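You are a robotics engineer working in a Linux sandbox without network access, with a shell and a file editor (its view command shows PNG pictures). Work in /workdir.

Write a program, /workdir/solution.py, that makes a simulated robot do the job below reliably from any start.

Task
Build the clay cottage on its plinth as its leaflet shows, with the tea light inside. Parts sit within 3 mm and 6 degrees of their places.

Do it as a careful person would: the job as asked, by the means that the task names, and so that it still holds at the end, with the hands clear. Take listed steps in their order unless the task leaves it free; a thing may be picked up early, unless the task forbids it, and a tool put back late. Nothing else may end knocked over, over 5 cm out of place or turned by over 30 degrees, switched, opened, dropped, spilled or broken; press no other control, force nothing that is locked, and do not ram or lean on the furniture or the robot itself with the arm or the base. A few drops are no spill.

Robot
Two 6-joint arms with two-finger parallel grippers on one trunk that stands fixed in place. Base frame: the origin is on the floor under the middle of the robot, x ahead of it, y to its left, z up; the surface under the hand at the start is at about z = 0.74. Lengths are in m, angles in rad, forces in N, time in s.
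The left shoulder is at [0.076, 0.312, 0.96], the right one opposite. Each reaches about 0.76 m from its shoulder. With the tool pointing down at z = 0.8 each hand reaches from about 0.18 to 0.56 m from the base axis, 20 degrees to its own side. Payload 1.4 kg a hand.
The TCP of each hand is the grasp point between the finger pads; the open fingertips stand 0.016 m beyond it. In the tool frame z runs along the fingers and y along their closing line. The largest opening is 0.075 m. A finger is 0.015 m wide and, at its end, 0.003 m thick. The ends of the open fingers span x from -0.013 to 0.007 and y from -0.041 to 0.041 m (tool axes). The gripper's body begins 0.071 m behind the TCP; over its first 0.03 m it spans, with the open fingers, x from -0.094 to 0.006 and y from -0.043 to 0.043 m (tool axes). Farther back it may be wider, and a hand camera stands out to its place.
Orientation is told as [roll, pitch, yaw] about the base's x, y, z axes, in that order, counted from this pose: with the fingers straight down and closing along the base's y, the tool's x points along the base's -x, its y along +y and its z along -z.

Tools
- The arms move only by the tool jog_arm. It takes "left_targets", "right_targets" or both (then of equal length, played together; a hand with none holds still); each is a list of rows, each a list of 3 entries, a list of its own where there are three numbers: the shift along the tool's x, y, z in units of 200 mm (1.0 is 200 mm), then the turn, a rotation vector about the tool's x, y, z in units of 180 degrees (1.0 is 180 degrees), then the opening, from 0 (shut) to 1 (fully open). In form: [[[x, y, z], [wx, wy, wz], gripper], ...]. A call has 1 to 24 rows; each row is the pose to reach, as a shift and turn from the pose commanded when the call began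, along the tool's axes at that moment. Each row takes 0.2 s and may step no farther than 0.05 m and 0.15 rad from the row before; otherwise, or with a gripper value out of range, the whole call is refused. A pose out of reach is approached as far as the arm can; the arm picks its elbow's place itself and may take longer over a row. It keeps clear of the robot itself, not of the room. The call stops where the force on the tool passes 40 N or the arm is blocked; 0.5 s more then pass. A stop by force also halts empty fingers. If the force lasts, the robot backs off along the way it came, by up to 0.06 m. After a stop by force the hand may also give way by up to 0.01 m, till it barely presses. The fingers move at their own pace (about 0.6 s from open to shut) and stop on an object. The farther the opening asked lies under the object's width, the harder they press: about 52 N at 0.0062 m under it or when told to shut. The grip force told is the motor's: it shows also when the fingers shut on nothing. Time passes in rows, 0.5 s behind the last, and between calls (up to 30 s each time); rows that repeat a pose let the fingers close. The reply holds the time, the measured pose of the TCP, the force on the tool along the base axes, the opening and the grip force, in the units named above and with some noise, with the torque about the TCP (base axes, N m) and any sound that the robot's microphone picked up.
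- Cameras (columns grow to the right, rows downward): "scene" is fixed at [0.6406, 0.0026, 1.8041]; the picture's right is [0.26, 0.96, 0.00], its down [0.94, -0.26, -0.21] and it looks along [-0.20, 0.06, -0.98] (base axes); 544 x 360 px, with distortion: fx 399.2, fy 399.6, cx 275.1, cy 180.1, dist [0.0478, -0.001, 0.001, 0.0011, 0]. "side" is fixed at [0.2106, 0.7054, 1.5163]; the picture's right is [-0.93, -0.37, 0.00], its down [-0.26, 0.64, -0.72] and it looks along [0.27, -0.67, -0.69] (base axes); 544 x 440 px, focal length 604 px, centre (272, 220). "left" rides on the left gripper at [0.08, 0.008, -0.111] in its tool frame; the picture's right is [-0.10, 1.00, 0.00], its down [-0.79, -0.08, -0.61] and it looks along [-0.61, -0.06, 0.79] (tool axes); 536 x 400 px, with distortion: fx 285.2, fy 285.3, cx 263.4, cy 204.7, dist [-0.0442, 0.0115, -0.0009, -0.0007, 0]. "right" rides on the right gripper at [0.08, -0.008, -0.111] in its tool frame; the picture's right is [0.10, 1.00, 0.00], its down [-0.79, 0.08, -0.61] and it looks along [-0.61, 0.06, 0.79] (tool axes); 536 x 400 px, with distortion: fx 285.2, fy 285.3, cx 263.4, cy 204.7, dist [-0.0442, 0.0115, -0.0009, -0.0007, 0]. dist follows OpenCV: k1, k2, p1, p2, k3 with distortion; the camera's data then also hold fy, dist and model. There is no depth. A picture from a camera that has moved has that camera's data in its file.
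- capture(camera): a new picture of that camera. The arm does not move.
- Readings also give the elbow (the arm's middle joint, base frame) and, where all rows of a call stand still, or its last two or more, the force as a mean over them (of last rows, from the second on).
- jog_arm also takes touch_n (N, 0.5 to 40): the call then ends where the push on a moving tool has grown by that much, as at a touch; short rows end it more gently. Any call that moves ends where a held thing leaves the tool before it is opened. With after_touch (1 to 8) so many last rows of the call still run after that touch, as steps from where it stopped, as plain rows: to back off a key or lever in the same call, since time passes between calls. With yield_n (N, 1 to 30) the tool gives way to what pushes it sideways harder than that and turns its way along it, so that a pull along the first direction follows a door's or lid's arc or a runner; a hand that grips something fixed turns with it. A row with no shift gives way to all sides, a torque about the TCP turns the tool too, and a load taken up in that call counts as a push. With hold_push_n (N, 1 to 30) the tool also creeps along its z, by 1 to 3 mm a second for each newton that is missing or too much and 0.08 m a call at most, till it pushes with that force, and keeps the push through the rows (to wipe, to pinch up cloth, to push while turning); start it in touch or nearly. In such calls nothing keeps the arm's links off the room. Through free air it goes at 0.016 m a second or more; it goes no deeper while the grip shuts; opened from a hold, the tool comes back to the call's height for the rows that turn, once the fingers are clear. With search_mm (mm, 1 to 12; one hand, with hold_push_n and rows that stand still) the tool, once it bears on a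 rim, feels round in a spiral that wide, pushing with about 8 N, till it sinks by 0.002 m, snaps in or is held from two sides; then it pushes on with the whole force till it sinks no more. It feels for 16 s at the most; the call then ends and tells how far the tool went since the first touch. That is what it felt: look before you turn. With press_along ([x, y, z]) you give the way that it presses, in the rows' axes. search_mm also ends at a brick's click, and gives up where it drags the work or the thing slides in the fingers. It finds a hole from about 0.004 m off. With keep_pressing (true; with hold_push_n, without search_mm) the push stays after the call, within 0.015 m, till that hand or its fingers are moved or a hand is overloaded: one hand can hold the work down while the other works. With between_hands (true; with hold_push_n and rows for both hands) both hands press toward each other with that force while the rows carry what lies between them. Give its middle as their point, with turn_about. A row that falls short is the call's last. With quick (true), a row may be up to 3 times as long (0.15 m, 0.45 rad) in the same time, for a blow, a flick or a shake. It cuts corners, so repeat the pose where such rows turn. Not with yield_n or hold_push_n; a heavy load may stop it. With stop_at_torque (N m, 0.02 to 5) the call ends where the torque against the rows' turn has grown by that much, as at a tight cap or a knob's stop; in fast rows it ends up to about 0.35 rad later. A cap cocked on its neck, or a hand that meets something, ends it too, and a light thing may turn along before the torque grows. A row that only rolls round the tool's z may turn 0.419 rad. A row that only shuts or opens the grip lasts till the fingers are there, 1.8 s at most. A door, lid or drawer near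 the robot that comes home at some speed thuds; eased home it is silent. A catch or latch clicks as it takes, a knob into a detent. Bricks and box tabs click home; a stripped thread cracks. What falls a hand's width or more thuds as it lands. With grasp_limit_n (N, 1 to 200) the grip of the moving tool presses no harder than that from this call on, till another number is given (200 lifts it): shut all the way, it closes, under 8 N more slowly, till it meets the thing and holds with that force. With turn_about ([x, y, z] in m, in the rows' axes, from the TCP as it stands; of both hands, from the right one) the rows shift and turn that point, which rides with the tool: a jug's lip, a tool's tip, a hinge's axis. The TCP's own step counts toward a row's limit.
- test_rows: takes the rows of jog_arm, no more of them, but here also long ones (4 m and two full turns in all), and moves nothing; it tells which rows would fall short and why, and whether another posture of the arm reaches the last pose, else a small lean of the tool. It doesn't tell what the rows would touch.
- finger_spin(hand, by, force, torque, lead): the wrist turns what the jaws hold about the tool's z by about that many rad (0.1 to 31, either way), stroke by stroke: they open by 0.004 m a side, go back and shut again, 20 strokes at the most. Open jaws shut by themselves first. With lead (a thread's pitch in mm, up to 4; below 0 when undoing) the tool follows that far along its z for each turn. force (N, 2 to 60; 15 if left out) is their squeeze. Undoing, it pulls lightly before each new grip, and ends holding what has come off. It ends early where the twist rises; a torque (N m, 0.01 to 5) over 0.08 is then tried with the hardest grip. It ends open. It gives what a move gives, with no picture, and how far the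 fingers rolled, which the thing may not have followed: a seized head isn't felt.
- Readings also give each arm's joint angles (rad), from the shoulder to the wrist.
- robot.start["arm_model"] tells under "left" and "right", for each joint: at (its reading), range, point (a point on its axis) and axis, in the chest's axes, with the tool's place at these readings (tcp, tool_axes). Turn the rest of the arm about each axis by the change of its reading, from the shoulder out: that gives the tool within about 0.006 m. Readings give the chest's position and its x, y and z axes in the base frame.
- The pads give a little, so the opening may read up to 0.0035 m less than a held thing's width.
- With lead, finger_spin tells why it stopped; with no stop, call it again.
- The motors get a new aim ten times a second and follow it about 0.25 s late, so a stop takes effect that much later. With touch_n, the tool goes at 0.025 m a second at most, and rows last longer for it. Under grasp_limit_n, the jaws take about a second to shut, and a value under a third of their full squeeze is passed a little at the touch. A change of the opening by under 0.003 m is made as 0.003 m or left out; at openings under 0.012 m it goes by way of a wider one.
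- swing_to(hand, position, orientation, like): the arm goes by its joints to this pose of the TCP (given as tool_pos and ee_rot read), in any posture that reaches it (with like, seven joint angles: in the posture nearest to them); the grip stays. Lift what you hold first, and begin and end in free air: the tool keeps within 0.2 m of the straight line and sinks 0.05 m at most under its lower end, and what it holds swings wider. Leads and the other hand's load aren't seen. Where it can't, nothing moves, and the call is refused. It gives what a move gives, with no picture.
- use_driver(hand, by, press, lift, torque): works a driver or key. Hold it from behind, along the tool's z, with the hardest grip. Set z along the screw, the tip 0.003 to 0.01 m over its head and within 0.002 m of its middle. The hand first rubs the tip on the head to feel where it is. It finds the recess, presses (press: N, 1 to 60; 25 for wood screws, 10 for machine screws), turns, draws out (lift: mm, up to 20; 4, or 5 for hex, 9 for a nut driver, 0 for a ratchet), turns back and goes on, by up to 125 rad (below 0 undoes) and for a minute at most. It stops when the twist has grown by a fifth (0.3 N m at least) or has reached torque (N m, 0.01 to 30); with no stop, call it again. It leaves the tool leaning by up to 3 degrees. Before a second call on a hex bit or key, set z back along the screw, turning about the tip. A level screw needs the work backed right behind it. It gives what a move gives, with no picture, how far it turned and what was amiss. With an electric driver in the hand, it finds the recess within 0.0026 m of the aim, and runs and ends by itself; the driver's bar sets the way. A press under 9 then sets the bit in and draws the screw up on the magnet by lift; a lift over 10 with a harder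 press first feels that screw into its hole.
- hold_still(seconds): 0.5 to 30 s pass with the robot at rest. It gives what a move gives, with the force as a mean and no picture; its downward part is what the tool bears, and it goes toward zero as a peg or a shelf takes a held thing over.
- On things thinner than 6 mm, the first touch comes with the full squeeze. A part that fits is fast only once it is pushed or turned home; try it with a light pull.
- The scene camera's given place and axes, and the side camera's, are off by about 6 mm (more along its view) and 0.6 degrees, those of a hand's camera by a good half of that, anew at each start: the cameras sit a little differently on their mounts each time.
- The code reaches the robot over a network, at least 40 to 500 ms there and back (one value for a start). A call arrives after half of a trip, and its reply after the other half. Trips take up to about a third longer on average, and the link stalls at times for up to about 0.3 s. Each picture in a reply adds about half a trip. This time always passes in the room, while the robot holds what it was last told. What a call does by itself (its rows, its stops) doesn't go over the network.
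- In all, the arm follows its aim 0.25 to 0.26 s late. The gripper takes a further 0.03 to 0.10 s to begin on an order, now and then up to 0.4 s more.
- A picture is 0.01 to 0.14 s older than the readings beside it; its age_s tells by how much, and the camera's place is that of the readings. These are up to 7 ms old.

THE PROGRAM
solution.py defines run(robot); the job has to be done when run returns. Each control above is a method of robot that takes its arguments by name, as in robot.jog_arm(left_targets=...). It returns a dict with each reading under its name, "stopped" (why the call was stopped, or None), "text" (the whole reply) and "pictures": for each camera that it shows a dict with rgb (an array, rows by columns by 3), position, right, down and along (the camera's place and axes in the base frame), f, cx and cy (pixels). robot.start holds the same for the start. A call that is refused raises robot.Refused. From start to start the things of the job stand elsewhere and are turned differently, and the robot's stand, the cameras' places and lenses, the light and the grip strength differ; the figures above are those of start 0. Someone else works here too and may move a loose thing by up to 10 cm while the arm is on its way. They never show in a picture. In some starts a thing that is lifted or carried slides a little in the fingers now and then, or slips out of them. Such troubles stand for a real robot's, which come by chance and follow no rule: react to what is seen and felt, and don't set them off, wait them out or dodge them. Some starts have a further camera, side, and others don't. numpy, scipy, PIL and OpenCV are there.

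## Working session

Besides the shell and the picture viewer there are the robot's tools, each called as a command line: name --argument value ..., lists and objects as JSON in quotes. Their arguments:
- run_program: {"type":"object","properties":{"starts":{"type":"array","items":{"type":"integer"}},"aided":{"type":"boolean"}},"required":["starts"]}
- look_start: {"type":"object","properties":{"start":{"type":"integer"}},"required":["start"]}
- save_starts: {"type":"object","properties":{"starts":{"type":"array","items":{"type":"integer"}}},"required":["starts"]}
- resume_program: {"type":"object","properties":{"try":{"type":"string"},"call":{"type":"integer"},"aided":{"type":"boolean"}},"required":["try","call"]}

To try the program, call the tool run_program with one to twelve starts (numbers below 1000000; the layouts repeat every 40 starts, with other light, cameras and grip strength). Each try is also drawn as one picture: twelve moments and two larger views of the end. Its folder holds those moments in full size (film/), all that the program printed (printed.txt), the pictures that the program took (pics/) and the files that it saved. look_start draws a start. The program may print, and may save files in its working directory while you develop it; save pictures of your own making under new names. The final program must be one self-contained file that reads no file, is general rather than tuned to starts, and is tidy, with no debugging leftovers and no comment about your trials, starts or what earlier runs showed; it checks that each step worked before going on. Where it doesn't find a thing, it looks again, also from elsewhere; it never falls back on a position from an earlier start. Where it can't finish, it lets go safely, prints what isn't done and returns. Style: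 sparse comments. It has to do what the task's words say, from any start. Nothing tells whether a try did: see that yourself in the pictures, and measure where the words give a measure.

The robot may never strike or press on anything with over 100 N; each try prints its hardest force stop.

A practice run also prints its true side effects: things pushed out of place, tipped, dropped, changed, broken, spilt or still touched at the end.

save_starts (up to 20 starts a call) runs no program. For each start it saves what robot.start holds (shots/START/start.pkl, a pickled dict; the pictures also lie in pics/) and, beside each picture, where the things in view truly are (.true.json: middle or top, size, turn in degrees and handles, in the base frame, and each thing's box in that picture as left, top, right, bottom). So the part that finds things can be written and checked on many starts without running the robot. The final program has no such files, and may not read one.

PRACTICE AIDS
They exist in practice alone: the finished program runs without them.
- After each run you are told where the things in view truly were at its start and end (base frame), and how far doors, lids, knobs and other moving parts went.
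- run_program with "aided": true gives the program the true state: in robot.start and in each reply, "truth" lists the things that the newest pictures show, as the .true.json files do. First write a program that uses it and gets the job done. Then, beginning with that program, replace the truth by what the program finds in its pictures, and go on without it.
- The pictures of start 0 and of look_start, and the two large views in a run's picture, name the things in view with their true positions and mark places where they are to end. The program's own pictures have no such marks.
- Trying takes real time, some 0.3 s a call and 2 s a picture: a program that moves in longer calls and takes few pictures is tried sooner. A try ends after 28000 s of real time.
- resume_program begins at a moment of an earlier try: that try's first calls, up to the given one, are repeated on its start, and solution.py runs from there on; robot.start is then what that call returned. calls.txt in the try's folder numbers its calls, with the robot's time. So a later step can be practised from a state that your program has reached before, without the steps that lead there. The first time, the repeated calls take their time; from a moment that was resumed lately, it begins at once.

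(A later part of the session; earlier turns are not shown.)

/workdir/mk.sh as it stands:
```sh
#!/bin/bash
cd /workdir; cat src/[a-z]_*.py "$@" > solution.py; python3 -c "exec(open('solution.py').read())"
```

```bash
cd /workdir && cat src/f_scene.py; cat dev_live.py; cat oracle.py
```

```text
# ---------------------------------------------------------------- the table

STILL, NUDGED, SHOVED = spread(0.03, 0.03), spread(2, 2.5), spread(7, 9)
ON_BOARD, ON_PLINTH = spread((0.8, 0.5, 0.3), (1, 0.4, 0.7)), spread((0.35, 0.35, 0.2), (0.6, 0.3, 0.5))
PLANTED, IN_FINGERS = spread(0.25, 3), spread((0.12, 0.05, 0.12), (0.08, 0.15, 0.08))
PUSHED, SLIPPED = spread((0.8, 0.2, 0.8), (0.5, 3, 0.5)), spread((4, 0.5, 5), (1, 12, 1))


def camera_pose(picture):
    u, _, v = np.linalg.svd(np.c_[picture['right'], picture['down'], picture['along']])
    return pose(picture['position'], u @ v)


class World:
    """The things on the table, the hands and the cameras."""

    def __init__(self, robot):
        self.robot, self.filter = robot, Filter()
        self.rng = np.random.default_rng(0)
        self.things = {name: Frame(self.filter, name, MODELS[name.rstrip(' 12')]) for name in ['plinth', *STORE, *PARTS]}
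        self.plinth = self.things['plinth']
        for board, slots in STORE.items():
            for name, local in slots.items():
                self[name].put(self[board], local, ON_BOARD)
        self.hands = [Hand(self, side) for side in SIGN]
        self.overhead = Frame(self.filter, 'scene')
        self.top, self.leaflets, self.clutter, self.doubted = None, [], [], set()

    def __getitem__(self, name):
        return self.things[name]

    def other(self, hand):
        return self.hands[hand is self.hands[0]]

    def bodies(self):
        return [body for body in (*self.things.values(), *self.leaflets, *self.clutter, Block(TRUNK, np.eye(4))) if body.known]

    def crowd(self, ignore=(), extra=()):
        return Crowd([body for body in (*self.bodies(), *extra) if body not in ignore])

    def view(self, hand=None):
        camera = hand.camera if hand else self.overhead
        picture = self.robot.capture(camera=camera.name)['pictures'][camera.name]
        screens = [Block(STAND, np.eye(4))]
        for h in self.hands:
            if h is hand:
                h.tool.read(solve_joints(h.s, camera_pose(picture) @ inv(camera_mount(h.s))))
            screens += [h.body] if h is hand else h.shape()
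        return View(camera, picture, [*self.things.values(), *self.leaflets], screens)

    def socket(self, part):
        """The pose that the nearest place on its board or on the plinth gives a part."""
        places = PLACES[part.kind] if part.parent is self.plinth else [STORE[part.parent.name][part.name]]
        if part.kind == 'chimney' and part.parent is self['ridge'].parent is self.plinth:
            places = [self['ridge'].local @ ON_RIDGE]
        gaps = [inv(part.local) @ place @ S for place in places for S in symmetry(part.kind)]
        gap = min(gaps, key=lambda gap: norm(log(gap) * (1, 1, 1, 0.03, 0.03, 0.03)))
        return part.local @ gap @ pose(R=rz(-heading(gap) * (part.kind in ROUND)))

    def seat(self, part, tilt=np.eye(4)):
        """Takes a part to stand in its nearest place, within the play that it has there."""
        play = ON_BOARD if part.parent is not self.plinth else PLANTED if part.kind in TREES else ON_PLINTH
        part.put(part.parent, self.socket(part) @ tilt, play)

    def strays(self, thing):
        """The ways in which a thing may have moved, from the likeliest on, each with the proof that it needs."""
        def loosen(sd):
            return functools.partial(thing.loosen, sd)

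        def lean(angle):
            return functools.partial(self.seat, thing, spot(0, 0, 4) @ pose(R=rx(angle * DEG)) @ spot(0, 0, -4))

        if isinstance(thing.parent, Tool):
            return [(0.9, loosen(PUSHED)), (1.3, thing.parent.loosen), (1.8, loosen(SLIPPED))]
        if thing.parent is None:
            upright = np.abs(thing.T[2, :3])
            return [(proof, loosen(sd * np.r_[1.1 - upright, 0.05 + upright / 2])) for proof, sd in [(0.5, NUDGED), (1, SHOVED)]]
        angles = (-5.7, 5.7) if thing.parent is self.plinth else (-8.5, 8.5, -18, 18)
        leans = [(0.7 + 0.6 * (abs(angle) > 10), lean(angle)) for angle in angles if thing.kind in PLATES]
        return [(0.2, lean(0)), *leans, (1.2 if thing.parent is self.plinth else 2, loosen(NUDGED)), (2 if thing.parent is self.plinth else 3, loosen(SHOVED))]

    def look(self, hand=None, focus=()):
        """Takes a picture and fits all that should show in it. Only what is held or in focus may have moved."""
        view, things = self.view(hand), [thing for thing in self.things.values() if thing.known]
        held = [h.held for h in self.hands if h.held]
        for thing in things:
            thing.loosen(IN_FINGERS if thing in held else STILL)
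        suspects = []
        if hand:
            far_off = [(1, functools.partial(self.regain, view))] if hand.tool.untried and self.plinth.known else []
            suspects.append(([thing for thing in things if thing not in held], far_off + [(1, hand.tool.loosen)]))
        for thing in filter({*focus, *held}.__contains__, things):
            suspects.append(([thing] + [part for part in things if part.parent is thing], self.strays(thing)))
        view.explain(things, suspects)
        self.doubted |= {thing for thing, match in view.found.items() if match.edges >= 100 and match.fit < 0.15}
        self.doubted -= {thing for thing, match in view.found.items() if match.good}
        return view

    def missing(self):
        """The things that stand by themselves and aren't where they were."""
        return [thing for thing in self.things.values() if thing.parent is None and (thing in self.doubted or not thing.known)]

    def regain(self, view):
        """Finds the plinth by its colour, wherever it shows, which corrects an arm that is far from where it reads."""
        attitudes = [rz(angle * DEG) @ self.plinth.T[:3, :3] for angle in range(-15, 16, 5)]
        view.refresh()
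        score, T = view.search([(self.plinth.model, np.eye(4))], attitudes, view.hidden, lambda point: TABLE)
        if score > 0.3:
            self.plinth.seen_at(T, view.camera, spread((4, 4, 30), (10, 10, 4)))

    def face(self, view, roof):
        """Tells a roof's eaves from its top by the dormer's blue window. Returns whether that showed."""
        window = np.array([(7.8 - 0.56 * z, y, 15.3 + z) for y in (-3, 0, 3) for z in (-1.5, 0, 1)]) * MM
        for half_turns in 0, 1:
            T = roof.T @ spot(0, 0, 0, 180 * half_turns)
            if np.mean(view.likeness(view.lens.pick(view.flat, view.lens.pixel(app(inv(view.camera.T) @ T, window))), BLUE, 1.5) > 0.4) > 0.5:
                if half_turns:
                    roof.put(None, T, NUDGED * (1, 1, 0.2, 0.1, 0.1, 1))
                    view.match([roof])
                return True
        return False

    def floor(self, point):
        """The height of whatever a loose part would lie on there."""
        for thing in self.things.values():
            if thing.known and thing.name not in PARTS and np.all(np.abs(app(inv(thing.T), point)[:2]) < thing.model.verts.max(0)[:2]):
                return thing.T[2, 3]
        return TABLE

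    def unseen(self, view, see_through=()):
        """The pixels that lie off the table, or are taken by what is known."""
        view.refresh()
        taken = np.isin(view.item, [k for k, body in enumerate(view.shown) if body not in see_through])
        return (cv2.dilate(np.uint8(taken), np.ones((5, 5))) > 0) | (cv2.dilate(np.uint8(view.over(self.top)), np.ones((7, 7))) == 0)

    def survey(self):
        """Starts afresh, and learns from above where the table ends and what stands on it, the large things first."""
        self.leaflets = []
        self.overhead.put(None, camera_pose(self.robot.start['pictures']['scene']), spread((4, 4, 8), 0.45))
        for hand in self.hands:
            hand.tool.forget()
        for thing in self.things.values():
            if thing.parent is None:
                thing.local = None
        view = self.view()
        self.top = view.table_top()
        for name in 'plinth', *STORE:
            self.spot(view, self[name])
        self.leaflets = list(view.leaflets(self.unseen(view)))
        view.bodies += self.leaflets
        self.clutter = view.clutter(self.unseen(view), 0.075)
        view.bodies += self.clutter
        for name in 'tea light', 'roof 1', 'roof 2':
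            self.spot(view, self[name])
        self.clutter += view.clutter(self.unseen(view), 0.03)
        return view

    def unclutter(self, thing):
        """Forgets the clutter that has turned out to be this thing."""
        self.clutter = [block for block in self.clutter if norm((app(block.T, block.model.middle) - thing.T[:3, 3])[:2]) > thing.model.radius]

    def spot(self, view, thing):
        """Searches a picture for a thing that is missing and stands upright."""
        if thing.known:
            return True
        stored = {self[name]: local for name, local in STORE.get(thing.name, {}).items() if self[name].parent is thing}
        group = [(thing.model, np.eye(4))] + [(part.model, local) for part, local in stored.items()]
        attitudes = [rz(angle * DEG) for angle in np.arange(0, 360, 360 if thing.kind in ROUND else 7.5)]
        floors = [self[name] for name in ('plinth', *STORE) if thing.name in PARTS and thing.last_seen is not None]
        score, T = view.search(group, attitudes, self.unseen(view, floors), self.floor)
        if score < 0.42:
            return False
        thing.put(None, T, spread((60, 60, 0.7), (0.15, 0.15, 20)))
        thing.seen_at(T, view.camera, spread((4, 4, 30), (10, 10, 4)))
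        view.match([thing, *stored])
        return True


import pickle,time,traceback
np.set_printoptions(precision=1,suppress=True,linewidth=250)
_F=[None];_S=[];_N=[3];_T=[0];_TR=[None];_J=[None]
def say(*a):
    if _F[0] is None: _F[0]=open('log.txt','w')
    print('%4.0f'%_T[0],*a,file=_F[0],flush=True)
def mmdeg(T): return '[%s]'%' '.join('%.1f'%v for v in log(T)*[1e3,1e3,1e3,57.3,57.3,57.3])
SHORT={'slotted board':'SB','peg board':'PB','plinth':'PL','tea light':'tea','doorway gable':'gD','window gable':'gW','wall 1':'w1','wall 2':'w2','roof 1':'r1','roof 2':'r2','round tree':'rnd','chimney':'chi','poplar':'pop','fence':'fen','ridge':'rid'}
def sn(b): return SHORT.get(b.name,b.name)
def near_place(w,p):
    pl=[w.plinth.T@a@S for a in PLACES[p.kind] for S in symmetry(p.kind)]
    E=min((inv(T)@p.T for T in pl),key=lambda E:norm(log(E)*[30,30,10,1,1,1]))
    return E
class _R:
    def __init__(s,r): s.r=r;s.start=r.start;s.Refused=r.Refused
    def capture(s,**k):
        r=s.r.capture(**k);_N[0]+=1;_TR[0]=r.get('truth');return r
    def __getattr__(s,n):
        def f(**k):
            try: r=getattr(s.r,n)(**k)
            except s.Refused as e: say('REFUSED',str(e)[:200]);raise
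            _T[0]=r.get('t',_T[0]);s.last=r
            if r.get('stopped') or any(x in r['text'] for x in('reach','left the','slip','sound','heard','thud','click','crack')): say('TEXT',r.get('stopped'),[l for l in r['text'].splitlines() if not l.startswith(('left_','right_','chest','t:'))])
            return r
        return f
def _state(w):
    nm=lambda o:None if o is None else o.name if isinstance(o,Frame) else 'tool%d'%o.s
    return dict(P=np.float32(w.filter.P),frames={o.name+str(k):(nm(o.parent),o.local) for k,o in enumerate(w.filter.owners) if isinstance(o,Frame)},
      tools=[{k:v for k,v in vars(h.tool).items() if k!='filter'} for h in w.hands],hands=[(h.opening,nm(h.held),getattr(h.camera,'cloth',None)) for h in w.hands],top=w.top)
_look=World.look
def look(w,hand=None,focus=()):
    st=_state(w);t0=time.process_time();before={b:(b.parent,b.local) for b in w.things.values() if b.known};v=_look(w,hand,focus)
    _S.append(dict(n=_N[0],side=hand.side if hand else 'scene',before=st,after={k:x for k,x in _state(w).items() if k!='P'},truth=_TR[0],focus=[getattr(b,'name',None) for b in focus]))
    j=_J[0];focus=[b for b in v.found if b is j.focus or b is j.focus.parent or b is w.plinth or (not v.found[b].good and v.found[b].edges>=100)]
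    out=['%s:%d/%.2f/%.2f'%(sn(b),v.found[b].edges,v.found[b].fit,v.found[b].fill) for b in focus]
    for b,(par,loc) in before.items():
        d=log(inv(loc)@b.local)
        if norm(d[:3])>0.0015 or norm(d[3:])>0.035: out.append('MOVED %s%s'%(sn(b),mmdeg(inv(loc)@b.local)))
    p=j.focus;e=''
    if p.known and p.name in PARTS and w.plinth.known and norm(near_place(w,p)[:3,3])<0.1: e='at'+mmdeg(near_place(w,p))
    elif p.known and j.plan and not j.plan.hand.held and hand is j.plan.hand: e='to'+mmdeg(inv(p.T@j.plan.take)@hand.T)
    f='lag%s'%(difference(hand.read_pose(),hand.order)[:3]*1e3) if j.plan and hand is j.plan.hand else ''
    say('  #%d'%_N[0],hand.side[0].upper() if hand else 'S',e,f,*out)
    return v
World.look=look
def _wrap(name,before=None,after=None):
    g=getattr(Job,name)
    def h(j,*a,**k):
        if before: before(j,*a)
        try: r=g(j,*a,**k)
        except Trouble as t:
            if not hasattr(t,'said'): t.said=1;say('TROUBLE in',name,t)
            raise
        if after: after(j,r,*a)
        return r
    setattr(Job,name,h)
def _pit(T): return round(np.arcsin(-T[2,0])*57.3)
def _grasp(j,p,plan,*a):
    j.focus,j.plan=p,plan;say('GRASP',p.name,plan.hand.side,'cost %.1f pitch %d'%(plan.cost,_pit(p.T@plan.take)),(p.T[:3,3]*1e3).round(),'take',(plan.take[:3,3]*1e3).round())
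def _loc(j,t): j.focus,j.plan=t,None;say('LOCATE',t.name,t.known)
_wrap('grasp',_grasp,lambda j,r,p,plan,*a:say('  gripped %.1f of %.1f'%(plan.hand.opening*1e3,plan.width*1e3)))
_wrap('locate',_loc,lambda j,r,t:say('  found',t.name,(t.T[:3,3]*1e3).round(),round(heading(t.T)*57.3)))
_wrap('place',lambda j,p,plan:(setattr(j,'focus',p),setattr(j,'plan',plan),say('PLACE',p.name,'in hand',mmdeg(plan.take@p.local),'pitch',_pit(plan.base.T@plan.leave@plan.take))),lambda j,r,p,plan:say('DONE',p.name,mmdeg(near_place(j.world,p)),j.seated(p)))
_wrap('slide',lambda j,t,by:say('SLIDE',t.name,(t.T[:2,3]*1e3).round(),round(heading(t.T)*57.3),'by',(by[:2]*1e3).round(),round(by[5]*57.3)))
_wrap('fetch',lambda j,p:(setattr(j,'focus',p),say('FETCH',p.name,(p.T[:3,3]*1e3).round())))
_wrap('nudge',lambda j,p:(setattr(j,'focus',p),say('NUDGE',p.name,(p.T[:3,3]*1e3).round(),round(heading(p.T)*57.3))))
_wrap('station',lambda j,p,plan:(setattr(j,'focus',p),setattr(j,'plan',None)))
_wrap('rest_plan',lambda j,p,*a:say('REST',p.name))
_wrap('relay_plan',lambda j,p,*a:say('RELAY',p.name))
_sg=Hand.set_grip;_go=Hand.go
def set_grip(h,o):
    j=_J[0];p=j.focus;T0=h.T;R=(p.T[:3,:3] if p.known else np.eye(3)).T;mid=[]
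    def go(h,*a,**k): r=_go(h,*a,**k);mid.append(h.T);return r
    Hand.go=go
    try: _sg(h,o)
    finally: Hand.go=_go
    say('  SHUT' if o==0 else '  OPEN',sn(p),R@(mid[0]-T0)[:3,3]*1e3,R@(h.T-mid[0])[:3,3]*1e3)
Hand.set_grip=set_grip
_dr=Job.drag
def drag(j,h,t,by):
    _p=Hand.pressing;tr=[];T0=t.T
    def pr(h,T,p,f): tr.append('%.0f/%.1f/z%.1f'%(norm((t.T-T0)[:2,3])*1e3,norm(f[:2]),(h.T-T)[2,3]*1e3));return _p(h,T,p,f)
    Hand.pressing=pr
    try: _dr(j,h,t,by)
    finally: Hand.pressing=_p;say('  DRAG',*tr)
Job.drag=drag
_wrap('insert',lambda j,p,plan,g:(say('INSERT',p.name,g.hover.z),setattr(j,'n0',_N[0])),lambda j,r,p,plan,g:say('IN',sn(p),g.hover.z,(_N[0]-j.n0)//4))
_wrap('straighten',lambda j,p,n:(setattr(j,'focus',p),setattr(j,'plan',None),say('STRAIGHTEN',p.name,mmdeg(near_place(j.world,p)))),lambda j,r,p,n:say('  straightened',r,mmdeg(near_place(j.world,p))))
_wrap('review',lambda j:(setattr(j,'plan',None),say('REVIEW')),lambda j,r:[say('  final',p.name,mmdeg(near_place(j.world,p))) for p in j.parts if p.known])
def _corner(j):
    p,plan,g,place,side=j.feel;E=inv(plan.base.T@plan.leave)@p.T;c=lead(p.kind,g.hover,side)[1];d=side.T@(app(E,c)-c)*1e3;r=side.T@log(E)[3:]*57.3*np.linalg.det(side)
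    return '(%.1f %.1f %.1f t%.1f l%.1f)'%(*d,r[1],-r[0])
_fi=Job.feel_in
def feel_in(j,p,plan,g,place):
    sides=g.side;j.feel=(p,plan,g,place,sides);j.trail=[];P0=j.plinth.T
    try: _fi(j,p,plan,g,place)
    finally: say('  FEEL',sn(p),'%d/%d/%g'%(np.arctan2(sides[1,0],sides[0,0])*57.3,np.linalg.det(sides).round(),g.hover.tip+g.hover.lean),*j.trail,'seen',_corner(j) if p.known else '','pl %.1f'%(norm((j.plinth.T-P0)[:2,3])*1e3));j.feel=None
Job.feel_in=feel_in;Job.feel=None
_fo=Hand.follow
def follow(h,postures,step):
    j=_J[0];log_=j.feel and step==0.004
    if log_ and not j.trail: j.trail.append(_corner(j))
    r=_fo(h,postures,step)
    if log_: j.trail.append(_corner(j))
    return r
Hand.follow=follow
_wrap('advance');_wrap('recover')
_init=Job.__init__
def init(j,robot): _init(j,robot);_J[0]=j;j.focus,j.plan=j.plinth,None
Job.__init__=init
_run=run
def run(robot):
    t0=time.time()
    try: _run(_R(robot))
    except Exception: say(traceback.format_exc());print(traceback.format_exc()[-300:])
    j=_J[0];say('END real %.0f cpu %.0f'%(time.time()-t0,time.process_time()),[p.name for p in j.parts if not j.seated(p)])
    pickle.dump(_S,open('log.pkl','wb'))
# planning-only dry run: perfect arms, no pictures after the survey
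import os;os.environ['OMP_NUM_THREADS']=os.environ['OPENBLAS_NUM_THREADS']='1'
exec(open('dev2.py').read())
for f in ['src/h_plan.py','src/i_job.py']: exec(compile(open('/workdir/'+f).read(),f,'exec'))
cv2.setNumThreads(1);STICKING=STICKING*1e-3
import traceback
class Dry(Still):
    def __init__(s,n): super().__init__(n);s.t=0;s.looks=0;s.calls=0
def send(h,orders,grips=None,**o):
    r=h.robot;r.calls+=1;r.t+=0.2*len(orders)+0.9
    q,room=h.tool.solve(np.array(orders))
    if room.min()<-0.15: LOG.append('!unreach %.2f'%room.min())
    h.order=orders[-1];h.tool.read(q[-1]);h.grip=(grips or [h.grip])[-1];h.opening=h.grip if h.grip>0 else getattr(h,'expect',0);h.body.model=gripper_at(round(h.opening*1e4));return True
Hand.send=send
class FV:
    def __init__(s,c): s.camera=c;s.found=collections.defaultdict(lambda:Match(100,50,1,500,1))
    def match(s,*a): pass
    def explain(s,*a): pass
World.face=lambda *a:True
Hand.pressing=lambda h,T,p,f:h.joints_for(T)
def look(w,hand=None,focus=()): w.robot.looks+=1;return FV(hand.camera if hand else w.overhead)
World.look=look
_survey=World.survey
def survey(w):
    q=[h.tool.reading for h in w.hands]
    for h in w.hands: h.tool.read(np.delete(w.robot.start[h.side+'_joint angles'],2))
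    _survey(w)
    for h,a in zip(w.hands,q): h.tool.read(a)
    seen=set();it=titems(w.robot.n)
    for k,T in it:
        if k in('plinth','slotted board','peg board','tea light','roof'):
            n=k if k!='roof' else 'roof 2' if 'roof 1' in seen else 'roof 1';seen.add(n);w[n].put(None,T,STILL)
    for b,sl in STORE.items():
        if b not in seen:
            for k,T in it:
                if k in sl: w[b].put(None,T@inv(sl[k]),STILL)
    w.clutter=[c for c in w.clutter if all(norm((app(c.T,c.model.middle)-w[n].T[:3,3])[:2])>0.13 for n in w.things if w[n].known)]
World.survey=survey
def wrap(name,f):
    g=getattr(Job,name)
    def h(j,*a,**k):
        f(j,*a);return g(j,*a,**k)
    setattr(Job,name,h)
def pit(T): return round(np.arcsin(-T[2,0])*57.3)
def lg(j,part,plan,*a):
    plan.hand.expect=plan.width-0.001
    LOG.append('%s:%s%.1f/%d%s'%(part.name[:3]+part.name[-1],plan.hand.side[0].upper(),plan.cost,pit(part.T@plan.take),'' if plan.leave is None or pit(plan.base.T@plan.leave@plan.take)==pit(part.T@plan.take) else '>%d'%pit(plan.base.T@plan.leave@plan.take)))
wrap('grasp',lg)
wrap('slide',lambda j,t,by:LOG.append('SLIDE %s %s %d'%(t.name[:4],(by[:2]*1e3).round().astype(int).tolist(),by[5]*57.3)))
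wrap('fetch',lambda j,p:LOG.append('FETCH'))
wrap('relay_plan',lambda j,p,*a:LOG.append('RELAY'))
_vp=viewpoint
def viewpoint(w,hands,points,*a,**k):
    h,T=_vp(w,hands,points,*a,**k)
    if 'busy' in k:
        d=(T@h.camera.local)[:3,3]-points.mean(0) if h else None
        if not h or norm(d)>0.42: LOG.append('(w%d,%d)'%(norm(d)*100,np.arcsin(d[2]/norm(d))*57.3) if h else '(NOWATCH)')
    return h,T
_print=print
def print(*a,**k):
    if str(a[0]).startswith('Trying'): LOG.append('!!'+a[0][14:])
    else: _print(*a,**k)
def release(j,hand,*a,_r=Job.release):
    for p in j.parts:
        if p.parent is j.plinth: p.local=min((pl@S for pl in PLACES[p.kind] for S in symmetry(p.kind)),key=lambda T:norm(log(inv(T)@p.local)*[30,30,30,1,1,1]))
        elif p.parent is None and p.known: p.local[2,3]=TABLE
    _r(j,hand,*a)
Job.release=release
if __name__=='__main__':
  for n in eval(sys.argv[1]):
    LOG=[];t0=time.time();r=Dry(n);r.n=n;j=Job(r)
    try: j.get_bearings(False);j.build();res='OK' if all(map(j.seated,j.parts)) else 'UNSEATED'
    except Trouble as e: res='FAIL '+str(e)
    except Exception: res=traceback.format_exc()
    print(n,res,[(np.round(d[:2]*1e3).tolist(),round(d[5]*57.3)) for b,d in j.dragged.items() if b is not j.plinth],'cpu %.0f sim %.0f looks %d calls %d'%(time.time()-t0,r.t,r.looks,r.calls),' '.join(LOG),flush=True)
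```

```bash
cd /workdir && ./mk.sh dev_live.py && (time timeout 500 python3 oracle.py "[13]" > o1.txt 2>&1 &  timeout 500 python3 oracle.py "[3]" > o2.txt 2>&1; wait); cat o1.txt o2.txt
```

```text
13 OK [([0.0, 0.0], 0), ([0.0, 0.0], 0)] cpu 106 sim 956 looks 263 calls 398 RELAY (NOWATCH) (NOWATCH) (NOWATCH) roo1:L0.1/8 SLIDE plin [-141, 20] -29 plih:R0.2/23 teat:L0.1/8 wine:L0.1/7>8 dooe:L0.1/7>8 wal2:L2.2/30 wal1:L2.1/30 (w42,32) door:L0.4/0 fene:L1.8/45 roo1:L0.5/-8>28 roo2:R0.8/38>3 ride:R1.1/8 chiy:R0.4/7>8 (NOWATCH) (w42,28) roue:R0.5/0 (w47,25) popr:R0.3/0
3 OK [([-36.0, 1.0], 0), ([0.0, 0.0], 0)] cpu 133 sim 1060 looks 269 calls 428 RELAY (NOWATCH) (NOWATCH) (w47,28) teat:L0.1/8 SLIDE plin [-175, -19] 15 plih:L0.7/38 teat:L0.1/8 SLIDE slot [-36, 1] 0 wal1:L1.1/15 (NOWATCH) (w43,36) dooe:L0.2/7>8 wine:L0.3/22>23 (NOWATCH) wal1:L2.2/30 wal2:L2.2/30 fene:L0.6/15 door:L0.5/0 roo1:R0.6/30>-5 (NOWATCH) roo2:R2.9/38>30 ride:R1.1/7>8 chiy:R0.5/15 roue:R0.4/-8 popr:R0.4/15
real	1m46.598s
user	1m45.130s
sys	0m0.128s
```

run_program --starts '[173,323,348,352,359,327,337,321,330,345,356,342]' --aided true

```text
start 173: the program ran to its end; ended at 1329 s after 780 calls; force stops 0; side effects: none; picture: runs/039_start173/film.png
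truly, at the start (base frame, m): cottage plinth middle [0.556, -0.026, 0.747], turned -175.0 degrees; doorway gable middle [0.542, 0.233, 0.789], turned -103.0 degrees; window gable middle [0.518, 0.131, 0.789], turned -103.0 degrees; side wall middle [0.488, 0.245, 0.773], turned -103.0 degrees; side wall middle [0.465, 0.144, 0.773], turned -103.0 degrees; clay door middle [0.411, 0.156, 0.768], turned -103.0 degrees; clay fence middle [0.434, 0.257, 0.763], turned -103.0 degrees; roof half middle [0.385, -0.038, 0.752], turned -31.0 degrees; roof half middle [0.61, -0.287, 0.752], turned -14.0 degrees; roof ridge middle [0.448, -0.176, 0.756], turned -112.0 degrees; chimney middle [0.431, -0.219, 0.763], turned -112.0 degrees; poplar tree middle [0.414, -0.261, 0.78], turned -112.0 degrees; round tree middle [0.397, -0.303, 0.766], turned -112.0 degrees; battery tea light middle [0.341, 0.124, 0.758], turned 175.0 degrees; peg board middle [0.423, -0.238, 0.747], turned -112.0 degrees; slotted board middle [0.476, 0.194, 0.747], turned -103.0 degrees
truly, at the end (base frame, m): cottage plinth middle [0.432, -0.028, 0.747], turned 161.0 degrees; doorway gable middle [0.439, -0.008, 0.789], turned -19.0 degrees; window gable middle [0.417, -0.071, 0.789], turned 161.0 degrees; side wall middle [0.46, -0.051, 0.773], turned 71.0 degrees; side wall middle [0.396, -0.028, 0.773], turned -109.0 degrees; clay door middle [0.46, 0.003, 0.768], turned -109.0 degrees; clay fence middle [0.382, 0.03, 0.763], turned 161.0 degrees; roof half middle [0.4, -0.031, 0.822], turned 161.0 degrees; roof half middle [0.456, -0.047, 0.822], turned -19.0 degrees; roof ridge middle [0.429, -0.038, 0.836], turned -19.0 degrees; chimney middle [0.429, -0.038, 0.855], turned -159.0 degrees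; poplar tree middle [0.497, -0.086, 0.782], turned 141.0 degrees; round tree middle [0.347, -0.027, 0.768], turned 121.0 degrees; battery tea light middle [0.428, -0.039, 0.767], turned 156.0 degrees; clock movement middle [0.442, -0.561, 0.774], turned -98.0 degrees; sunflower dial middle [0.589, -0.515, 0.749], turned -80.0 degrees
Trying again: the plinth is not where it was.
The cottage is built.

start 323: the program ran to its end; ended at 1500 s after 858 calls; force stops 0; side effects: none; picture: runs/039_start323/film.png
truly, at the start (base frame, m): cottage plinth middle [0.574, 0.017, 0.747], turned -80.0 degrees; doorway gable middle [0.591, 0.32, 0.789], turned -88.0 degrees; window gable middle [0.594, 0.215, 0.789], turned -88.0 degrees; side wall middle [0.536, 0.318, 0.773], turned -88.0 degrees; side wall middle [0.539, 0.214, 0.773], turned -88.0 degrees; clay door middle [0.484, 0.212, 0.768], turned -88.0 degrees; clay fence middle [0.481, 0.316, 0.763], turned -88.0 degrees; roof half middle [0.587, -0.153, 0.752], turned 70.0 degrees; roof half middle [0.676, -0.295, 0.752], turned 92.0 degrees; roof ridge middle [0.47, -0.158, 0.756], turned -94.0 degrees; chimney middle [0.467, -0.205, 0.763], turned -94.0 degrees; poplar tree middle [0.463, -0.25, 0.78], turned -94.0 degrees; round tree middle [0.46, -0.295, 0.766], turned -94.0 degrees; battery tea light middle [0.447, 0.014, 0.758], turned -73.0 degrees; clock movement middle [0.442, -0.511, 0.774], turned -98.0 degrees; peg board middle [0.465, -0.225, 0.747], turned -94.0 degrees
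truly, at the end (base frame, m): cottage plinth middle [0.383, -0.013, 0.747], turned -66.0 degrees; doorway gable middle [0.364, -0.022, 0.789], turned -66.0 degrees; window gable middle [0.425, 0.005, 0.789], turned -66.0 degrees; side wall middle [0.381, 0.023, 0.773], turned -156.0 degrees; side wall middle [0.407, -0.04, 0.773], turned 24.0 degrees; clay door middle [0.341, -0.014, 0.768], turned 24.0 degrees; clay fence middle [0.375, -0.089, 0.763], turned 114.0 degrees; roof half middle [0.407, -0.035, 0.822], turned -66.0 degrees; roof half middle [0.384, 0.018, 0.822], turned 114.0 degrees; roof ridge middle [0.394, -0.01, 0.836], turned -66.0 degrees; chimney middle [0.395, -0.01, 0.855], turned 174.0 degrees; poplar tree middle [0.383, 0.073, 0.782], turned 34.0 degrees; round tree middle [0.44, -0.076, 0.768], turned -66.0 degrees; battery tea light middle [0.394, -0.008, 0.767], turned 82.0 degrees; clock movement middle [0.442, -0.511, 0.774], turned -98.0 degrees; clock case middle [0.549, -0.68, 0.755], turned -90.0 degrees
Trying again: the plinth is not where it was.
The cottage is built.

start 348: the program ran to its end; ended at 1469 s after 887 calls; force stops 0; side effects: none; picture: runs/039_start348/film.png
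truly, at the start (base frame, m): cottage plinth middle [0.545, -0.058, 0.747], turned 1.0 degrees; doorway gable middle [0.641, 0.185, 0.789], turned -104.0 degrees; window gable middle [0.616, 0.083, 0.789], turned -104.0 degrees; side wall middle [0.588, 0.198, 0.773], turned -104.0 degrees; side wall middle [0.562, 0.097, 0.773], turned -104.0 degrees; clay door middle [0.509, 0.11, 0.768], turned -104.0 degrees; clay fence middle [0.534, 0.211, 0.763], turned -104.0 degrees; roof half middle [0.761, -0.376, 0.752], turned 126.0 degrees; roof half middle [0.544, -0.354, 0.752], turned 0.0 degrees; roof ridge middle [0.39, -0.209, 0.756], turned -73.0 degrees; chimney middle [0.403, -0.254, 0.763], turned -73.0 degrees; poplar tree middle [0.416, -0.297, 0.78], turned -73.0 degrees; round tree middle [0.429, -0.34, 0.766], turned -73.0 degrees; battery tea light middle [0.39, -0.027, 0.758], turned -22.0 degrees; peg board middle [0.409, -0.273, 0.747], turned -73.0 degrees
truly, at the end (base frame, m): cottage plinth middle [0.407, -0.036, 0.747], turned -21.0 degrees; doorway gable middle [0.4, -0.055, 0.789], turned 158.0 degrees; window gable middle [0.424, 0.006, 0.789], turned 159.0 degrees; side wall middle [0.443, -0.038, 0.773], turned 68.0 degrees; side wall middle [0.38, -0.012, 0.773], turned -111.0 degrees; clay door middle [0.378, -0.067, 0.768], turned 68.0 degrees; clay fence middle [0.455, -0.095, 0.763], turned 159.0 degrees; roof half middle [0.439, -0.035, 0.822], turned -21.0 degrees; roof half middle [0.384, -0.014, 0.822], turned 159.0 degrees; roof ridge middle [0.411, -0.025, 0.836], turned -21.0 degrees; chimney middle [0.41, -0.025, 0.855], turned -141.0 degrees; poplar tree middle [0.345, 0.025, 0.782], turned -21.0 degrees; round tree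 middle [0.492, -0.039, 0.768], turned -21.0 degrees; battery tea light middle [0.412, -0.024, 0.767], turned 158.0 degrees; clock movement middle [0.442, -0.611, 0.774], turned -98.0 degrees; peg board middle [0.409, -0.273, 0.747], turned -73.0 degrees
The cottage is built.

start 352: the program ran to its end; ended at 1660 s after 827 calls; force stops 1, the hardest at 40 N; side effects: none; picture: runs/039_start352/film.png
truly, at the start (base frame, m): cottage plinth middle [0.499, 0.02, 0.747], turned -90.0 degrees; doorway gable middle [0.543, 0.315, 0.789], turned -83.0 degrees; window gable middle [0.557, 0.211, 0.789], turned -83.0 degrees; side wall middle [0.489, 0.307, 0.773], turned -83.0 degrees; side wall middle [0.502, 0.204, 0.773], turned -83.0 degrees; clay door middle [0.448, 0.197, 0.768], turned -83.0 degrees; clay fence middle [0.434, 0.3, 0.763], turned -83.0 degrees; roof half middle [0.534, -0.164, 0.752], turned -122.0 degrees; roof half middle [0.754, -0.181, 0.752], turned 81.0 degrees; roof ridge middle [0.367, -0.134, 0.756], turned -95.0 degrees; chimney middle [0.363, -0.181, 0.763], turned -95.0 degrees; poplar tree middle [0.359, -0.226, 0.78], turned -95.0 degrees; round tree middle [0.356, -0.271, 0.766], turned -95.0 degrees; battery tea light middle [0.334, -0.016, 0.758], turned 165.0 degrees; peg board middle [0.361, -0.201, 0.747], turned -95.0 degrees; slotted board middle [0.496, 0.256, 0.747], turned -83.0 degrees
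truly, at the end (base frame, m): cottage plinth middle [0.495, 0.022, 0.747], turned -89.0 degrees; doorway gable middle [0.474, 0.021, 0.789], turned 91.0 degrees; window gable middle [0.54, 0.021, 0.789], turned -89.0 degrees; side wall middle [0.507, 0.055, 0.773], turned 1.0 degrees; side wall middle [0.507, -0.013, 0.773], turned 1.0 degrees; clay door middle [0.456, 0.037, 0.768], turned 1.0 degrees; clay fence middle [0.458, -0.046, 0.763], turned -89.0 degrees; roof half middle [0.508, -0.008, 0.822], turned -89.0 degrees; roof half middle [0.508, 0.05, 0.822], turned 91.0 degrees; roof ridge middle [0.506, 0.02, 0.836], turned -89.0 degrees; chimney middle [0.506, 0.02, 0.855], turned -149.0 degrees; poplar tree middle [0.528, 0.101, 0.782], turned -129.0 degrees; round tree middle [0.523, -0.059, 0.768], turned -89.0 degrees; battery tea light middle [0.507, 0.021, 0.767], turned -145.0 degrees; clock movement middle [0.392, -0.511, 0.774], turned -98.0 degrees; clock case middle [0.499, -0.68, 0.755], turned -90.0 degrees
Trying again: the doorway gable does not go into its place.
Trying again: the right arm was stopped.
Trying again: the round tree does not go into its place.
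The cottage is built.

start 359: the program ran to its end; ended at 1806 s after 1011 calls; force stops 0; side effects: none; picture: runs/039_start359/film.png
truly, at the start (base frame, m): cottage plinth middle [0.47, 0.031, 0.747], turned 160.0 degrees; doorway gable middle [0.618, 0.326, 0.789], turned -85.0 degrees; window gable middle [0.627, 0.222, 0.789], turned -85.0 degrees; side wall middle [0.563, 0.321, 0.773], turned -85.0 degrees; side wall middle [0.572, 0.217, 0.773], turned -85.0 degrees; clay door middle [0.518, 0.212, 0.768], turned -85.0 degrees; clay fence middle [0.508, 0.316, 0.763], turned -85.0 degrees; roof half middle [0.652, -0.019, 0.752], turned -17.0 degrees; roof half middle [0.752, -0.236, 0.752], turned 20.0 degrees; roof ridge middle [0.466, -0.12, 0.756], turned -94.0 degrees; chimney middle [0.462, -0.167, 0.763], turned -94.0 degrees; poplar tree middle [0.459, -0.212, 0.78], turned -94.0 degrees; round tree middle [0.455, -0.257, 0.766], turned -94.0 degrees; battery tea light middle [0.426, 0.303, 0.758], turned 20.0 degrees; clock movement middle [0.442, -0.511, 0.774], turned -98.0 degrees; peg board middle [0.461, -0.187, 0.747], turned -94.0 degrees
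truly, at the end (base frame, m): cottage plinth middle [0.422, 0.056, 0.747], turned 155.0 degrees; doorway gable middle [0.431, 0.075, 0.789], turned 155.0 degrees; window gable middle [0.403, 0.016, 0.789], turned -25.0 degrees; side wall middle [0.448, 0.031, 0.773], turned 65.0 degrees; side wall middle [0.386, 0.06, 0.773], turned -115.0 degrees; clay door middle [0.453, 0.085, 0.768], turned -115.0 degrees; clay fence middle [0.378, 0.118, 0.763], turned 155.0 degrees; roof half middle [0.39, 0.058, 0.822], turned 155.0 degrees; roof half middle [0.444, 0.034, 0.822], turned -25.0 degrees; roof ridge middle [0.417, 0.045, 0.836], turned -25.0 degrees; chimney middle [0.417, 0.045, 0.855], turned -145.0 degrees; poplar tree middle [0.481, -0.007, 0.782], turned -124.0 degrees; round tree middle [0.338, 0.065, 0.768], turned 156.0 degrees; battery tea light middle [0.418, 0.045, 0.767], turned 94.0 degrees; clock movement middle [0.442, -0.511, 0.774], turned -98.0 degrees; clock case middle [0.549, -0.68, 0.755], turned -90.0 degrees
Trying again: the plinth is not where it was.
Trying again: a pose is out of the left arm's reach.
Trying again: a pose is out of the left arm's reach.
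The cottage is built.

start 327: the program ran to its end; ended at 1539 s after 926 calls; force stops 0; side effects: none; picture: runs/039_start327/film.png
truly, at the start (base frame, m): cottage plinth middle [0.364, -0.052, 0.747], turned 166.0 degrees; doorway gable middle [0.584, 0.247, 0.789], turned -97.0 degrees; window gable middle [0.57, 0.143, 0.789], turned -97.0 degrees; side wall middle [0.529, 0.254, 0.773], turned -97.0 degrees; side wall middle [0.516, 0.151, 0.773], turned -97.0 degrees; clay door middle [0.461, 0.158, 0.768], turned -97.0 degrees; clay fence middle [0.475, 0.261, 0.763], turned -97.0 degrees; roof half middle [0.589, -0.071, 0.752], turned -55.0 degrees; roof half middle [0.337, -0.25, 0.752], turned 5.0 degrees; roof ridge middle [0.437, -0.229, 0.756], turned -81.0 degrees; chimney middle [0.444, -0.275, 0.763], turned -81.0 degrees; poplar tree middle [0.451, -0.32, 0.78], turned -81.0 degrees; round tree middle [0.458, -0.364, 0.766], turned -81.0 degrees; battery tea light middle [0.325, 0.187, 0.758], turned -88.0 degrees; peg board middle [0.447, -0.295, 0.747], turned -81.0 degrees; slotted board middle [0.522, 0.202, 0.747], turned -97.0 degrees
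truly, at the end (base frame, m): cottage plinth middle [0.39, 0.01, 0.747], turned 126.0 degrees; doorway gable middle [0.408, 0.023, 0.789], turned -54.0 degrees; window gable middle [0.353, -0.016, 0.789], turned -55.0 degrees; side wall middle [0.361, 0.032, 0.773], turned -145.0 degrees; side wall middle [0.399, -0.024, 0.773], turned 36.0 degrees; clay door middle [0.432, 0.02, 0.768], turned -144.0 degrees; clay fence middle [0.382, 0.086, 0.763], turned 126.0 degrees; roof half middle [0.363, 0.027, 0.822], turned 125.0 degrees; roof half middle [0.398, -0.02, 0.822], turned -55.0 degrees; roof ridge middle [0.379, 0.002, 0.836], turned -54.0 degrees; chimney middle [0.379, 0.001, 0.855], turned -34.0 degrees; poplar tree middle [0.409, -0.075, 0.782], turned 126.0 degrees; round tree middle [0.322, 0.06, 0.768], turned 6.0 degrees; battery tea light middle [0.38, 0.004, 0.767], turned -3.0 degrees; clock movement middle [0.392, -0.561, 0.774], turned -98.0 degrees; sunflower dial middle [0.539, -0.515, 0.749], turned -80.0 degrees
Trying again: the chimney does not go into its place.
The cottage is built.

start 337: the program ran to its end; ended at 1483 s after 890 calls; force stops 0; side effects: none; picture: runs/039_start337/film.png
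truly, at the start (base frame, m): cottage plinth middle [0.512, 0.016, 0.747], turned -23.0 degrees; doorway gable middle [0.585, 0.317, 0.789], turned -84.0 degrees; window gable middle [0.595, 0.213, 0.789], turned -84.0 degrees; side wall middle [0.531, 0.311, 0.773], turned -84.0 degrees; side wall middle [0.541, 0.207, 0.773], turned -84.0 degrees; clay door middle [0.486, 0.202, 0.768], turned -84.0 degrees; clay fence middle [0.476, 0.306, 0.763], turned -84.0 degrees; roof half middle [0.553, -0.153, 0.752], turned -87.0 degrees; roof half middle [0.544, -0.266, 0.752], turned 59.0 degrees; roof ridge middle [0.425, -0.154, 0.756], turned -99.0 degrees; chimney middle [0.417, -0.2, 0.763], turned -99.0 degrees; poplar tree middle [0.41, -0.245, 0.78], turned -99.0 degrees; round tree middle [0.403, -0.289, 0.766], turned -99.0 degrees; battery tea light middle [0.292, -0.038, 0.758], turned 104.0 degrees; slotted board middle [0.536, 0.259, 0.747], turned -84.0 degrees; clock movement middle [0.392, -0.511, 0.774], turned -98.0 degrees
truly, at the end (base frame, m): cottage plinth middle [0.395, 0.007, 0.747], turned -49.0 degrees; doorway gable middle [0.38, -0.008, 0.789], turned -49.0 degrees; window gable middle [0.43, 0.036, 0.789], turned -49.0 degrees; side wall middle [0.382, 0.039, 0.773], turned 41.0 degrees; side wall middle [0.426, -0.012, 0.773], turned 41.0 degrees; clay door middle [0.355, -0.007, 0.768], turned -139.0 degrees; clay fence middle [0.41, -0.068, 0.763], turned 131.0 degrees; roof half middle [0.386, 0.037, 0.822], turned 131.0 degrees; roof half middle [0.425, -0.007, 0.822], turned -49.0 degrees; roof ridge middle [0.406, 0.014, 0.836], turned -49.0 degrees; chimney middle [0.406, 0.014, 0.855], turned -109.0 degrees; poplar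 tree middle [0.369, 0.089, 0.782], turned 131.0 degrees; round tree middle [0.468, -0.037, 0.768], turned -69.0 degrees; battery tea light middle [0.404, 0.014, 0.767], turned 34.0 degrees; clock movement middle [0.392, -0.511, 0.774], turned -98.0 degrees; clock case middle [0.499, -0.68, 0.755], turned -90.0 degrees
The cottage is built.

start 321: the program ran to its end; ended at 1512 s after 789 calls; force stops 0; side effects: none; picture: runs/039_start321/film.png
truly, at the start (base frame, m): cottage plinth middle [0.489, 0.015, 0.747], turned -82.0 degrees; doorway gable middle [0.576, 0.322, 0.789], turned -89.0 degrees; window gable middle [0.579, 0.218, 0.789], turned -89.0 degrees; side wall middle [0.521, 0.321, 0.773], turned -89.0 degrees; side wall middle [0.524, 0.217, 0.773], turned -89.0 degrees; clay door middle [0.469, 0.215, 0.768], turned -89.0 degrees; clay fence middle [0.466, 0.319, 0.763], turned -89.0 degrees; roof half middle [0.642, 0.065, 0.752], turned 9.0 degrees; roof half middle [0.577, -0.198, 0.752], turned -140.0 degrees; roof ridge middle [0.376, -0.176, 0.756], turned -106.0 degrees; chimney middle [0.363, -0.221, 0.763], turned -106.0 degrees; poplar tree middle [0.351, -0.264, 0.78], turned -106.0 degrees; round tree middle [0.338, -0.307, 0.766], turned -106.0 degrees; battery tea light middle [0.348, -0.035, 0.758], turned 27.0 degrees; peg board middle [0.358, -0.24, 0.747], turned -106.0 degrees; slotted board middle [0.523, 0.269, 0.747], turned -89.0 degrees
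truly, at the end (base frame, m): cottage plinth middle [0.489, 0.016, 0.747], turned -82.0 degrees; doorway gable middle [0.468, 0.012, 0.789], turned 98.0 degrees; window gable middle [0.533, 0.022, 0.789], turned -82.0 degrees; side wall middle [0.505, -0.017, 0.773], turned 8.0 degrees; side wall middle [0.496, 0.05, 0.773], turned 8.0 degrees; clay door middle [0.447, 0.026, 0.768], turned 9.0 degrees; clay fence middle [0.461, -0.056, 0.763], turned -82.0 degrees; roof half middle [0.496, 0.046, 0.822], turned 98.0 degrees; roof half middle [0.505, -0.012, 0.822], turned -82.0 degrees; roof ridge middle [0.502, 0.016, 0.836], turned -82.0 degrees; chimney middle [0.502, 0.017, 0.855], turned 15.0 degrees; poplar tree middle [0.511, 0.099, 0.782], turned -123.0 degrees; round tree middle [0.527, -0.061, 0.768], turned -82.0 degrees; battery tea light middle [0.501, 0.017, 0.767], turned 86.0 degrees; clock movement middle [0.392, -0.511, 0.774], turned -98.0 degrees; clock case middle [0.499, -0.68, 0.755], turned -90.0 degrees
The cottage is built.

start 330: the program ran to its end; ended at 1438 s after 906 calls; force stops 0; side effects: none; picture: runs/039_start330/film.png
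truly, at the start (base frame, m): cottage plinth middle [0.554, 0.07, 0.747], turned -179.0 degrees; doorway gable middle [0.601, 0.353, 0.789], turned -73.0 degrees; window gable middle [0.632, 0.253, 0.789], turned -73.0 degrees; side wall middle [0.549, 0.336, 0.773], turned -73.0 degrees; side wall middle [0.58, 0.237, 0.773], turned -73.0 degrees; clay door middle [0.527, 0.221, 0.768], turned -73.0 degrees; clay fence middle [0.496, 0.32, 0.763], turned -73.0 degrees; roof half middle [0.65, -0.068, 0.752], turned 62.0 degrees; roof half middle [0.68, -0.244, 0.752], turned 84.0 degrees; roof ridge middle [0.468, -0.085, 0.756], turned -80.0 degrees; chimney middle [0.477, -0.131, 0.763], turned -80.0 degrees; poplar tree middle [0.485, -0.176, 0.78], turned -80.0 degrees; round tree middle [0.493, -0.22, 0.766], turned -80.0 degrees; battery tea light middle [0.363, 0.077, 0.758], turned -52.0 degrees; clock movement middle [0.442, -0.461, 0.774], turned -98.0 degrees; sunflower dial middle [0.589, -0.415, 0.749], turned -80.0 degrees
truly, at the end (base frame, m): cottage plinth middle [0.425, 0.053, 0.747], turned 164.0 degrees; doorway gable middle [0.431, 0.073, 0.789], turned -16.0 degrees; window gable middle [0.412, 0.009, 0.789], turned -16.0 degrees; side wall middle [0.454, 0.032, 0.773], turned -106.0 degrees; side wall middle [0.388, 0.052, 0.773], turned -106.0 degrees; clay door middle [0.452, 0.086, 0.768], turned 74.0 degrees; clay fence middle [0.372, 0.108, 0.763], turned -17.0 degrees; roof half middle [0.449, 0.033, 0.822], turned -16.0 degrees; roof half middle [0.393, 0.05, 0.822], turned 164.0 degrees; roof ridge middle [0.422, 0.041, 0.836], turned -17.0 degrees; chimney middle [0.422, 0.041, 0.855], turned -136.0 degrees; poplar tree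 middle [0.492, -0.003, 0.782], turned -177.0 degrees; round tree middle [0.34, 0.049, 0.768], turned -36.0 degrees; battery tea light middle [0.422, 0.042, 0.767], turned 29.0 degrees; clock movement middle [0.442, -0.461, 0.774], turned -98.0 degrees; clock case middle [0.549, -0.63, 0.755], turned -90.0 degrees
The cottage is built.

start 345: the program ran to its end; ended at 1360 s after 786 calls; force stops 0; side effects: none; picture: runs/039_start345/film.png
truly, at the start (base frame, m): cottage plinth middle [0.487, -0.093, 0.747], turned -87.0 degrees; doorway gable middle [0.611, 0.209, 0.789], turned -91.0 degrees; window gable middle [0.609, 0.104, 0.789], turned -91.0 degrees; side wall middle [0.556, 0.209, 0.773], turned -91.0 degrees; side wall middle [0.554, 0.105, 0.773], turned -91.0 degrees; clay door middle [0.499, 0.106, 0.768], turned -91.0 degrees; clay fence middle [0.501, 0.21, 0.763], turned -91.0 degrees; roof half middle [0.576, -0.256, 0.752], turned -75.0 degrees; roof half middle [0.557, -0.379, 0.752], turned 109.0 degrees; roof ridge middle [0.417, -0.274, 0.756], turned -103.0 degrees; chimney middle [0.406, -0.32, 0.763], turned -103.0 degrees; poplar tree middle [0.396, -0.363, 0.78], turned -103.0 degrees; round tree middle [0.386, -0.407, 0.766], turned -103.0 degrees; battery tea light middle [0.36, 0.069, 0.758], turned -113.0 degrees; clock movement middle [0.392, -0.611, 0.774], turned -98.0 degrees; peg board middle [0.401, -0.339, 0.747], turned -103.0 degrees
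truly, at the end (base frame, m): cottage plinth middle [0.388, -0.08, 0.747], turned -74.0 degrees; doorway gable middle [0.368, -0.086, 0.789], turned -74.0 degrees; window gable middle [0.432, -0.068, 0.789], turned -74.0 degrees; side wall middle [0.39, -0.044, 0.773], turned 16.0 degrees; side wall middle [0.408, -0.11, 0.773], turned 16.0 degrees; clay door middle [0.346, -0.075, 0.768], turned -164.0 degrees; clay fence middle [0.369, -0.154, 0.763], turned -74.0 degrees; roof half middle [0.393, -0.049, 0.822], turned 106.0 degrees; roof half middle [0.409, -0.105, 0.822], turned -74.0 degrees; roof ridge middle [0.401, -0.077, 0.836], turned -74.0 degrees; chimney middle [0.402, -0.077, 0.855], turned -54.0 degrees; poplar tree middle [0.399, 0.006, 0.782], turned 106.0 degrees; round tree middle [0.436, -0.15, 0.768], turned -74.0 degrees; battery tea light middle [0.399, -0.077, 0.767], turned 73.0 degrees; clock movement middle [0.392, -0.611, 0.774], turned -98.0 degrees; peg board middle [0.401, -0.339, 0.747], turned -103.0 degrees
The cottage is built.

start 356: the program ran to its end; ended at 1299 s after 807 calls; force stops 0; side effects: none; picture: runs/039_start356/film.png
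truly, at the start (base frame, m): cottage plinth middle [0.439, -0.036, 0.747], turned 75.0 degrees; doorway gable middle [0.464, 0.274, 0.789], turned -87.0 degrees; window gable middle [0.47, 0.169, 0.789], turned -87.0 degrees; side wall middle [0.409, 0.271, 0.773], turned -87.0 degrees; side wall middle [0.415, 0.167, 0.773], turned -87.0 degrees; clay door middle [0.36, 0.164, 0.768], turned -87.0 degrees; clay fence middle [0.355, 0.268, 0.763], turned -87.0 degrees; roof half middle [0.485, -0.238, 0.752], turned -80.0 degrees; roof half middle [0.204, -0.302, 0.752], turned 165.0 degrees; roof ridge middle [0.327, -0.227, 0.756], turned -88.0 degrees; chimney middle [0.329, -0.274, 0.763], turned -88.0 degrees; poplar tree middle [0.331, -0.319, 0.78], turned -88.0 degrees; round tree middle [0.333, -0.364, 0.766], turned -88.0 degrees; battery tea light middle [0.202, 0.126, 0.758], turned 58.0 degrees; slotted board middle [0.412, 0.219, 0.747], turned -87.0 degrees; peg board middle [0.33, -0.294, 0.747], turned -88.0 degrees
truly, at the end (base frame, m): cottage plinth middle [0.398, -0.016, 0.747], turned 73.0 degrees; doorway gable middle [0.418, -0.022, 0.789], turned -107.0 degrees; window gable middle [0.355, -0.003, 0.789], turned -107.0 degrees; side wall middle [0.376, -0.045, 0.773], turned -17.0 degrees; side wall middle [0.396, 0.02, 0.773], turned -17.0 degrees; clay door middle [0.431, -0.043, 0.768], turned -16.0 degrees; clay fence middle [0.453, 0.037, 0.763], turned -106.0 degrees; roof half middle [0.378, -0.04, 0.822], turned -106.0 degrees; roof half middle [0.393, 0.016, 0.822], turned 74.0 degrees; roof ridge middle [0.385, -0.013, 0.836], turned -106.0 degrees; chimney middle [0.385, -0.013, 0.855], turned -39.0 degrees; poplar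 tree middle [0.343, -0.083, 0.782], turned -67.0 degrees; round tree middle [0.395, 0.069, 0.768], turned 53.0 degrees; battery tea light middle [0.387, -0.012, 0.767], turned 32.0 degrees; clock movement middle [0.292, -0.561, 0.774], turned -98.0 degrees; sunflower dial middle [0.439, -0.515, 0.749], turned -80.0 degrees
The cottage is built.

start 342: the program ran to its end; ended at 1234 s after 736 calls; force stops 0; side effects: none; picture: runs/039_start342/film.png
truly, at the start (base frame, m): cottage plinth middle [0.46, 0.011, 0.747], turned -96.0 degrees; doorway gable middle [0.518, 0.315, 0.789], turned -96.0 degrees; window gable middle [0.507, 0.211, 0.789], turned -96.0 degrees; side wall middle [0.463, 0.32, 0.773], turned -96.0 degrees; side wall middle [0.452, 0.217, 0.773], turned -96.0 degrees; clay door middle [0.398, 0.223, 0.768], turned -96.0 degrees; clay fence middle [0.408, 0.326, 0.763], turned -96.0 degrees; roof half middle [0.57, -0.177, 0.752], turned -113.0 degrees; roof half middle [0.615, -0.291, 0.752], turned -158.0 degrees; roof ridge middle [0.374, -0.148, 0.756], turned -90.0 degrees; chimney middle [0.374, -0.195, 0.763], turned -90.0 degrees; poplar tree middle [0.374, -0.24, 0.78], turned -90.0 degrees; round tree middle [0.374, -0.285, 0.766], turned -90.0 degrees; battery tea light middle [0.267, -0.051, 0.758], turned 14.0 degrees; peg board middle [0.374, -0.215, 0.747], turned -90.0 degrees; slotted board middle [0.458, 0.269, 0.747], turned -96.0 degrees
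truly, at the end (base frame, m): cottage plinth middle [0.459, 0.011, 0.747], turned -95.0 degrees; doorway gable middle [0.439, 0.012, 0.789], turned 84.0 degrees; window gable middle [0.504, 0.006, 0.789], turned -95.0 degrees; side wall middle [0.469, -0.025, 0.773], turned 175.0 degrees; side wall middle [0.474, 0.043, 0.773], turned -5.0 degrees; clay door middle [0.422, 0.03, 0.768], turned 175.0 degrees; clay fence middle [0.415, -0.052, 0.763], turned 85.0 degrees; roof half middle [0.47, -0.02, 0.822], turned -96.0 degrees; roof half middle [0.475, 0.038, 0.822], turned 84.0 degrees; roof ridge middle [0.473, 0.01, 0.836], turned -96.0 degrees; chimney middle [0.474, 0.01, 0.855], turned -115.0 degrees; poplar tree middle [0.501, 0.087, 0.782], turned -155.0 degrees; round tree middle [0.479, -0.072, 0.768], turned -95.0 degrees; battery tea light middle [0.472, 0.009, 0.767], turned -42.0 degrees; clock movement middle [0.342, -0.511, 0.774], turned -98.0 degrees; clock case middle [0.449, -0.68, 0.755], turned -90.0 degrees
The cottage is built.
```

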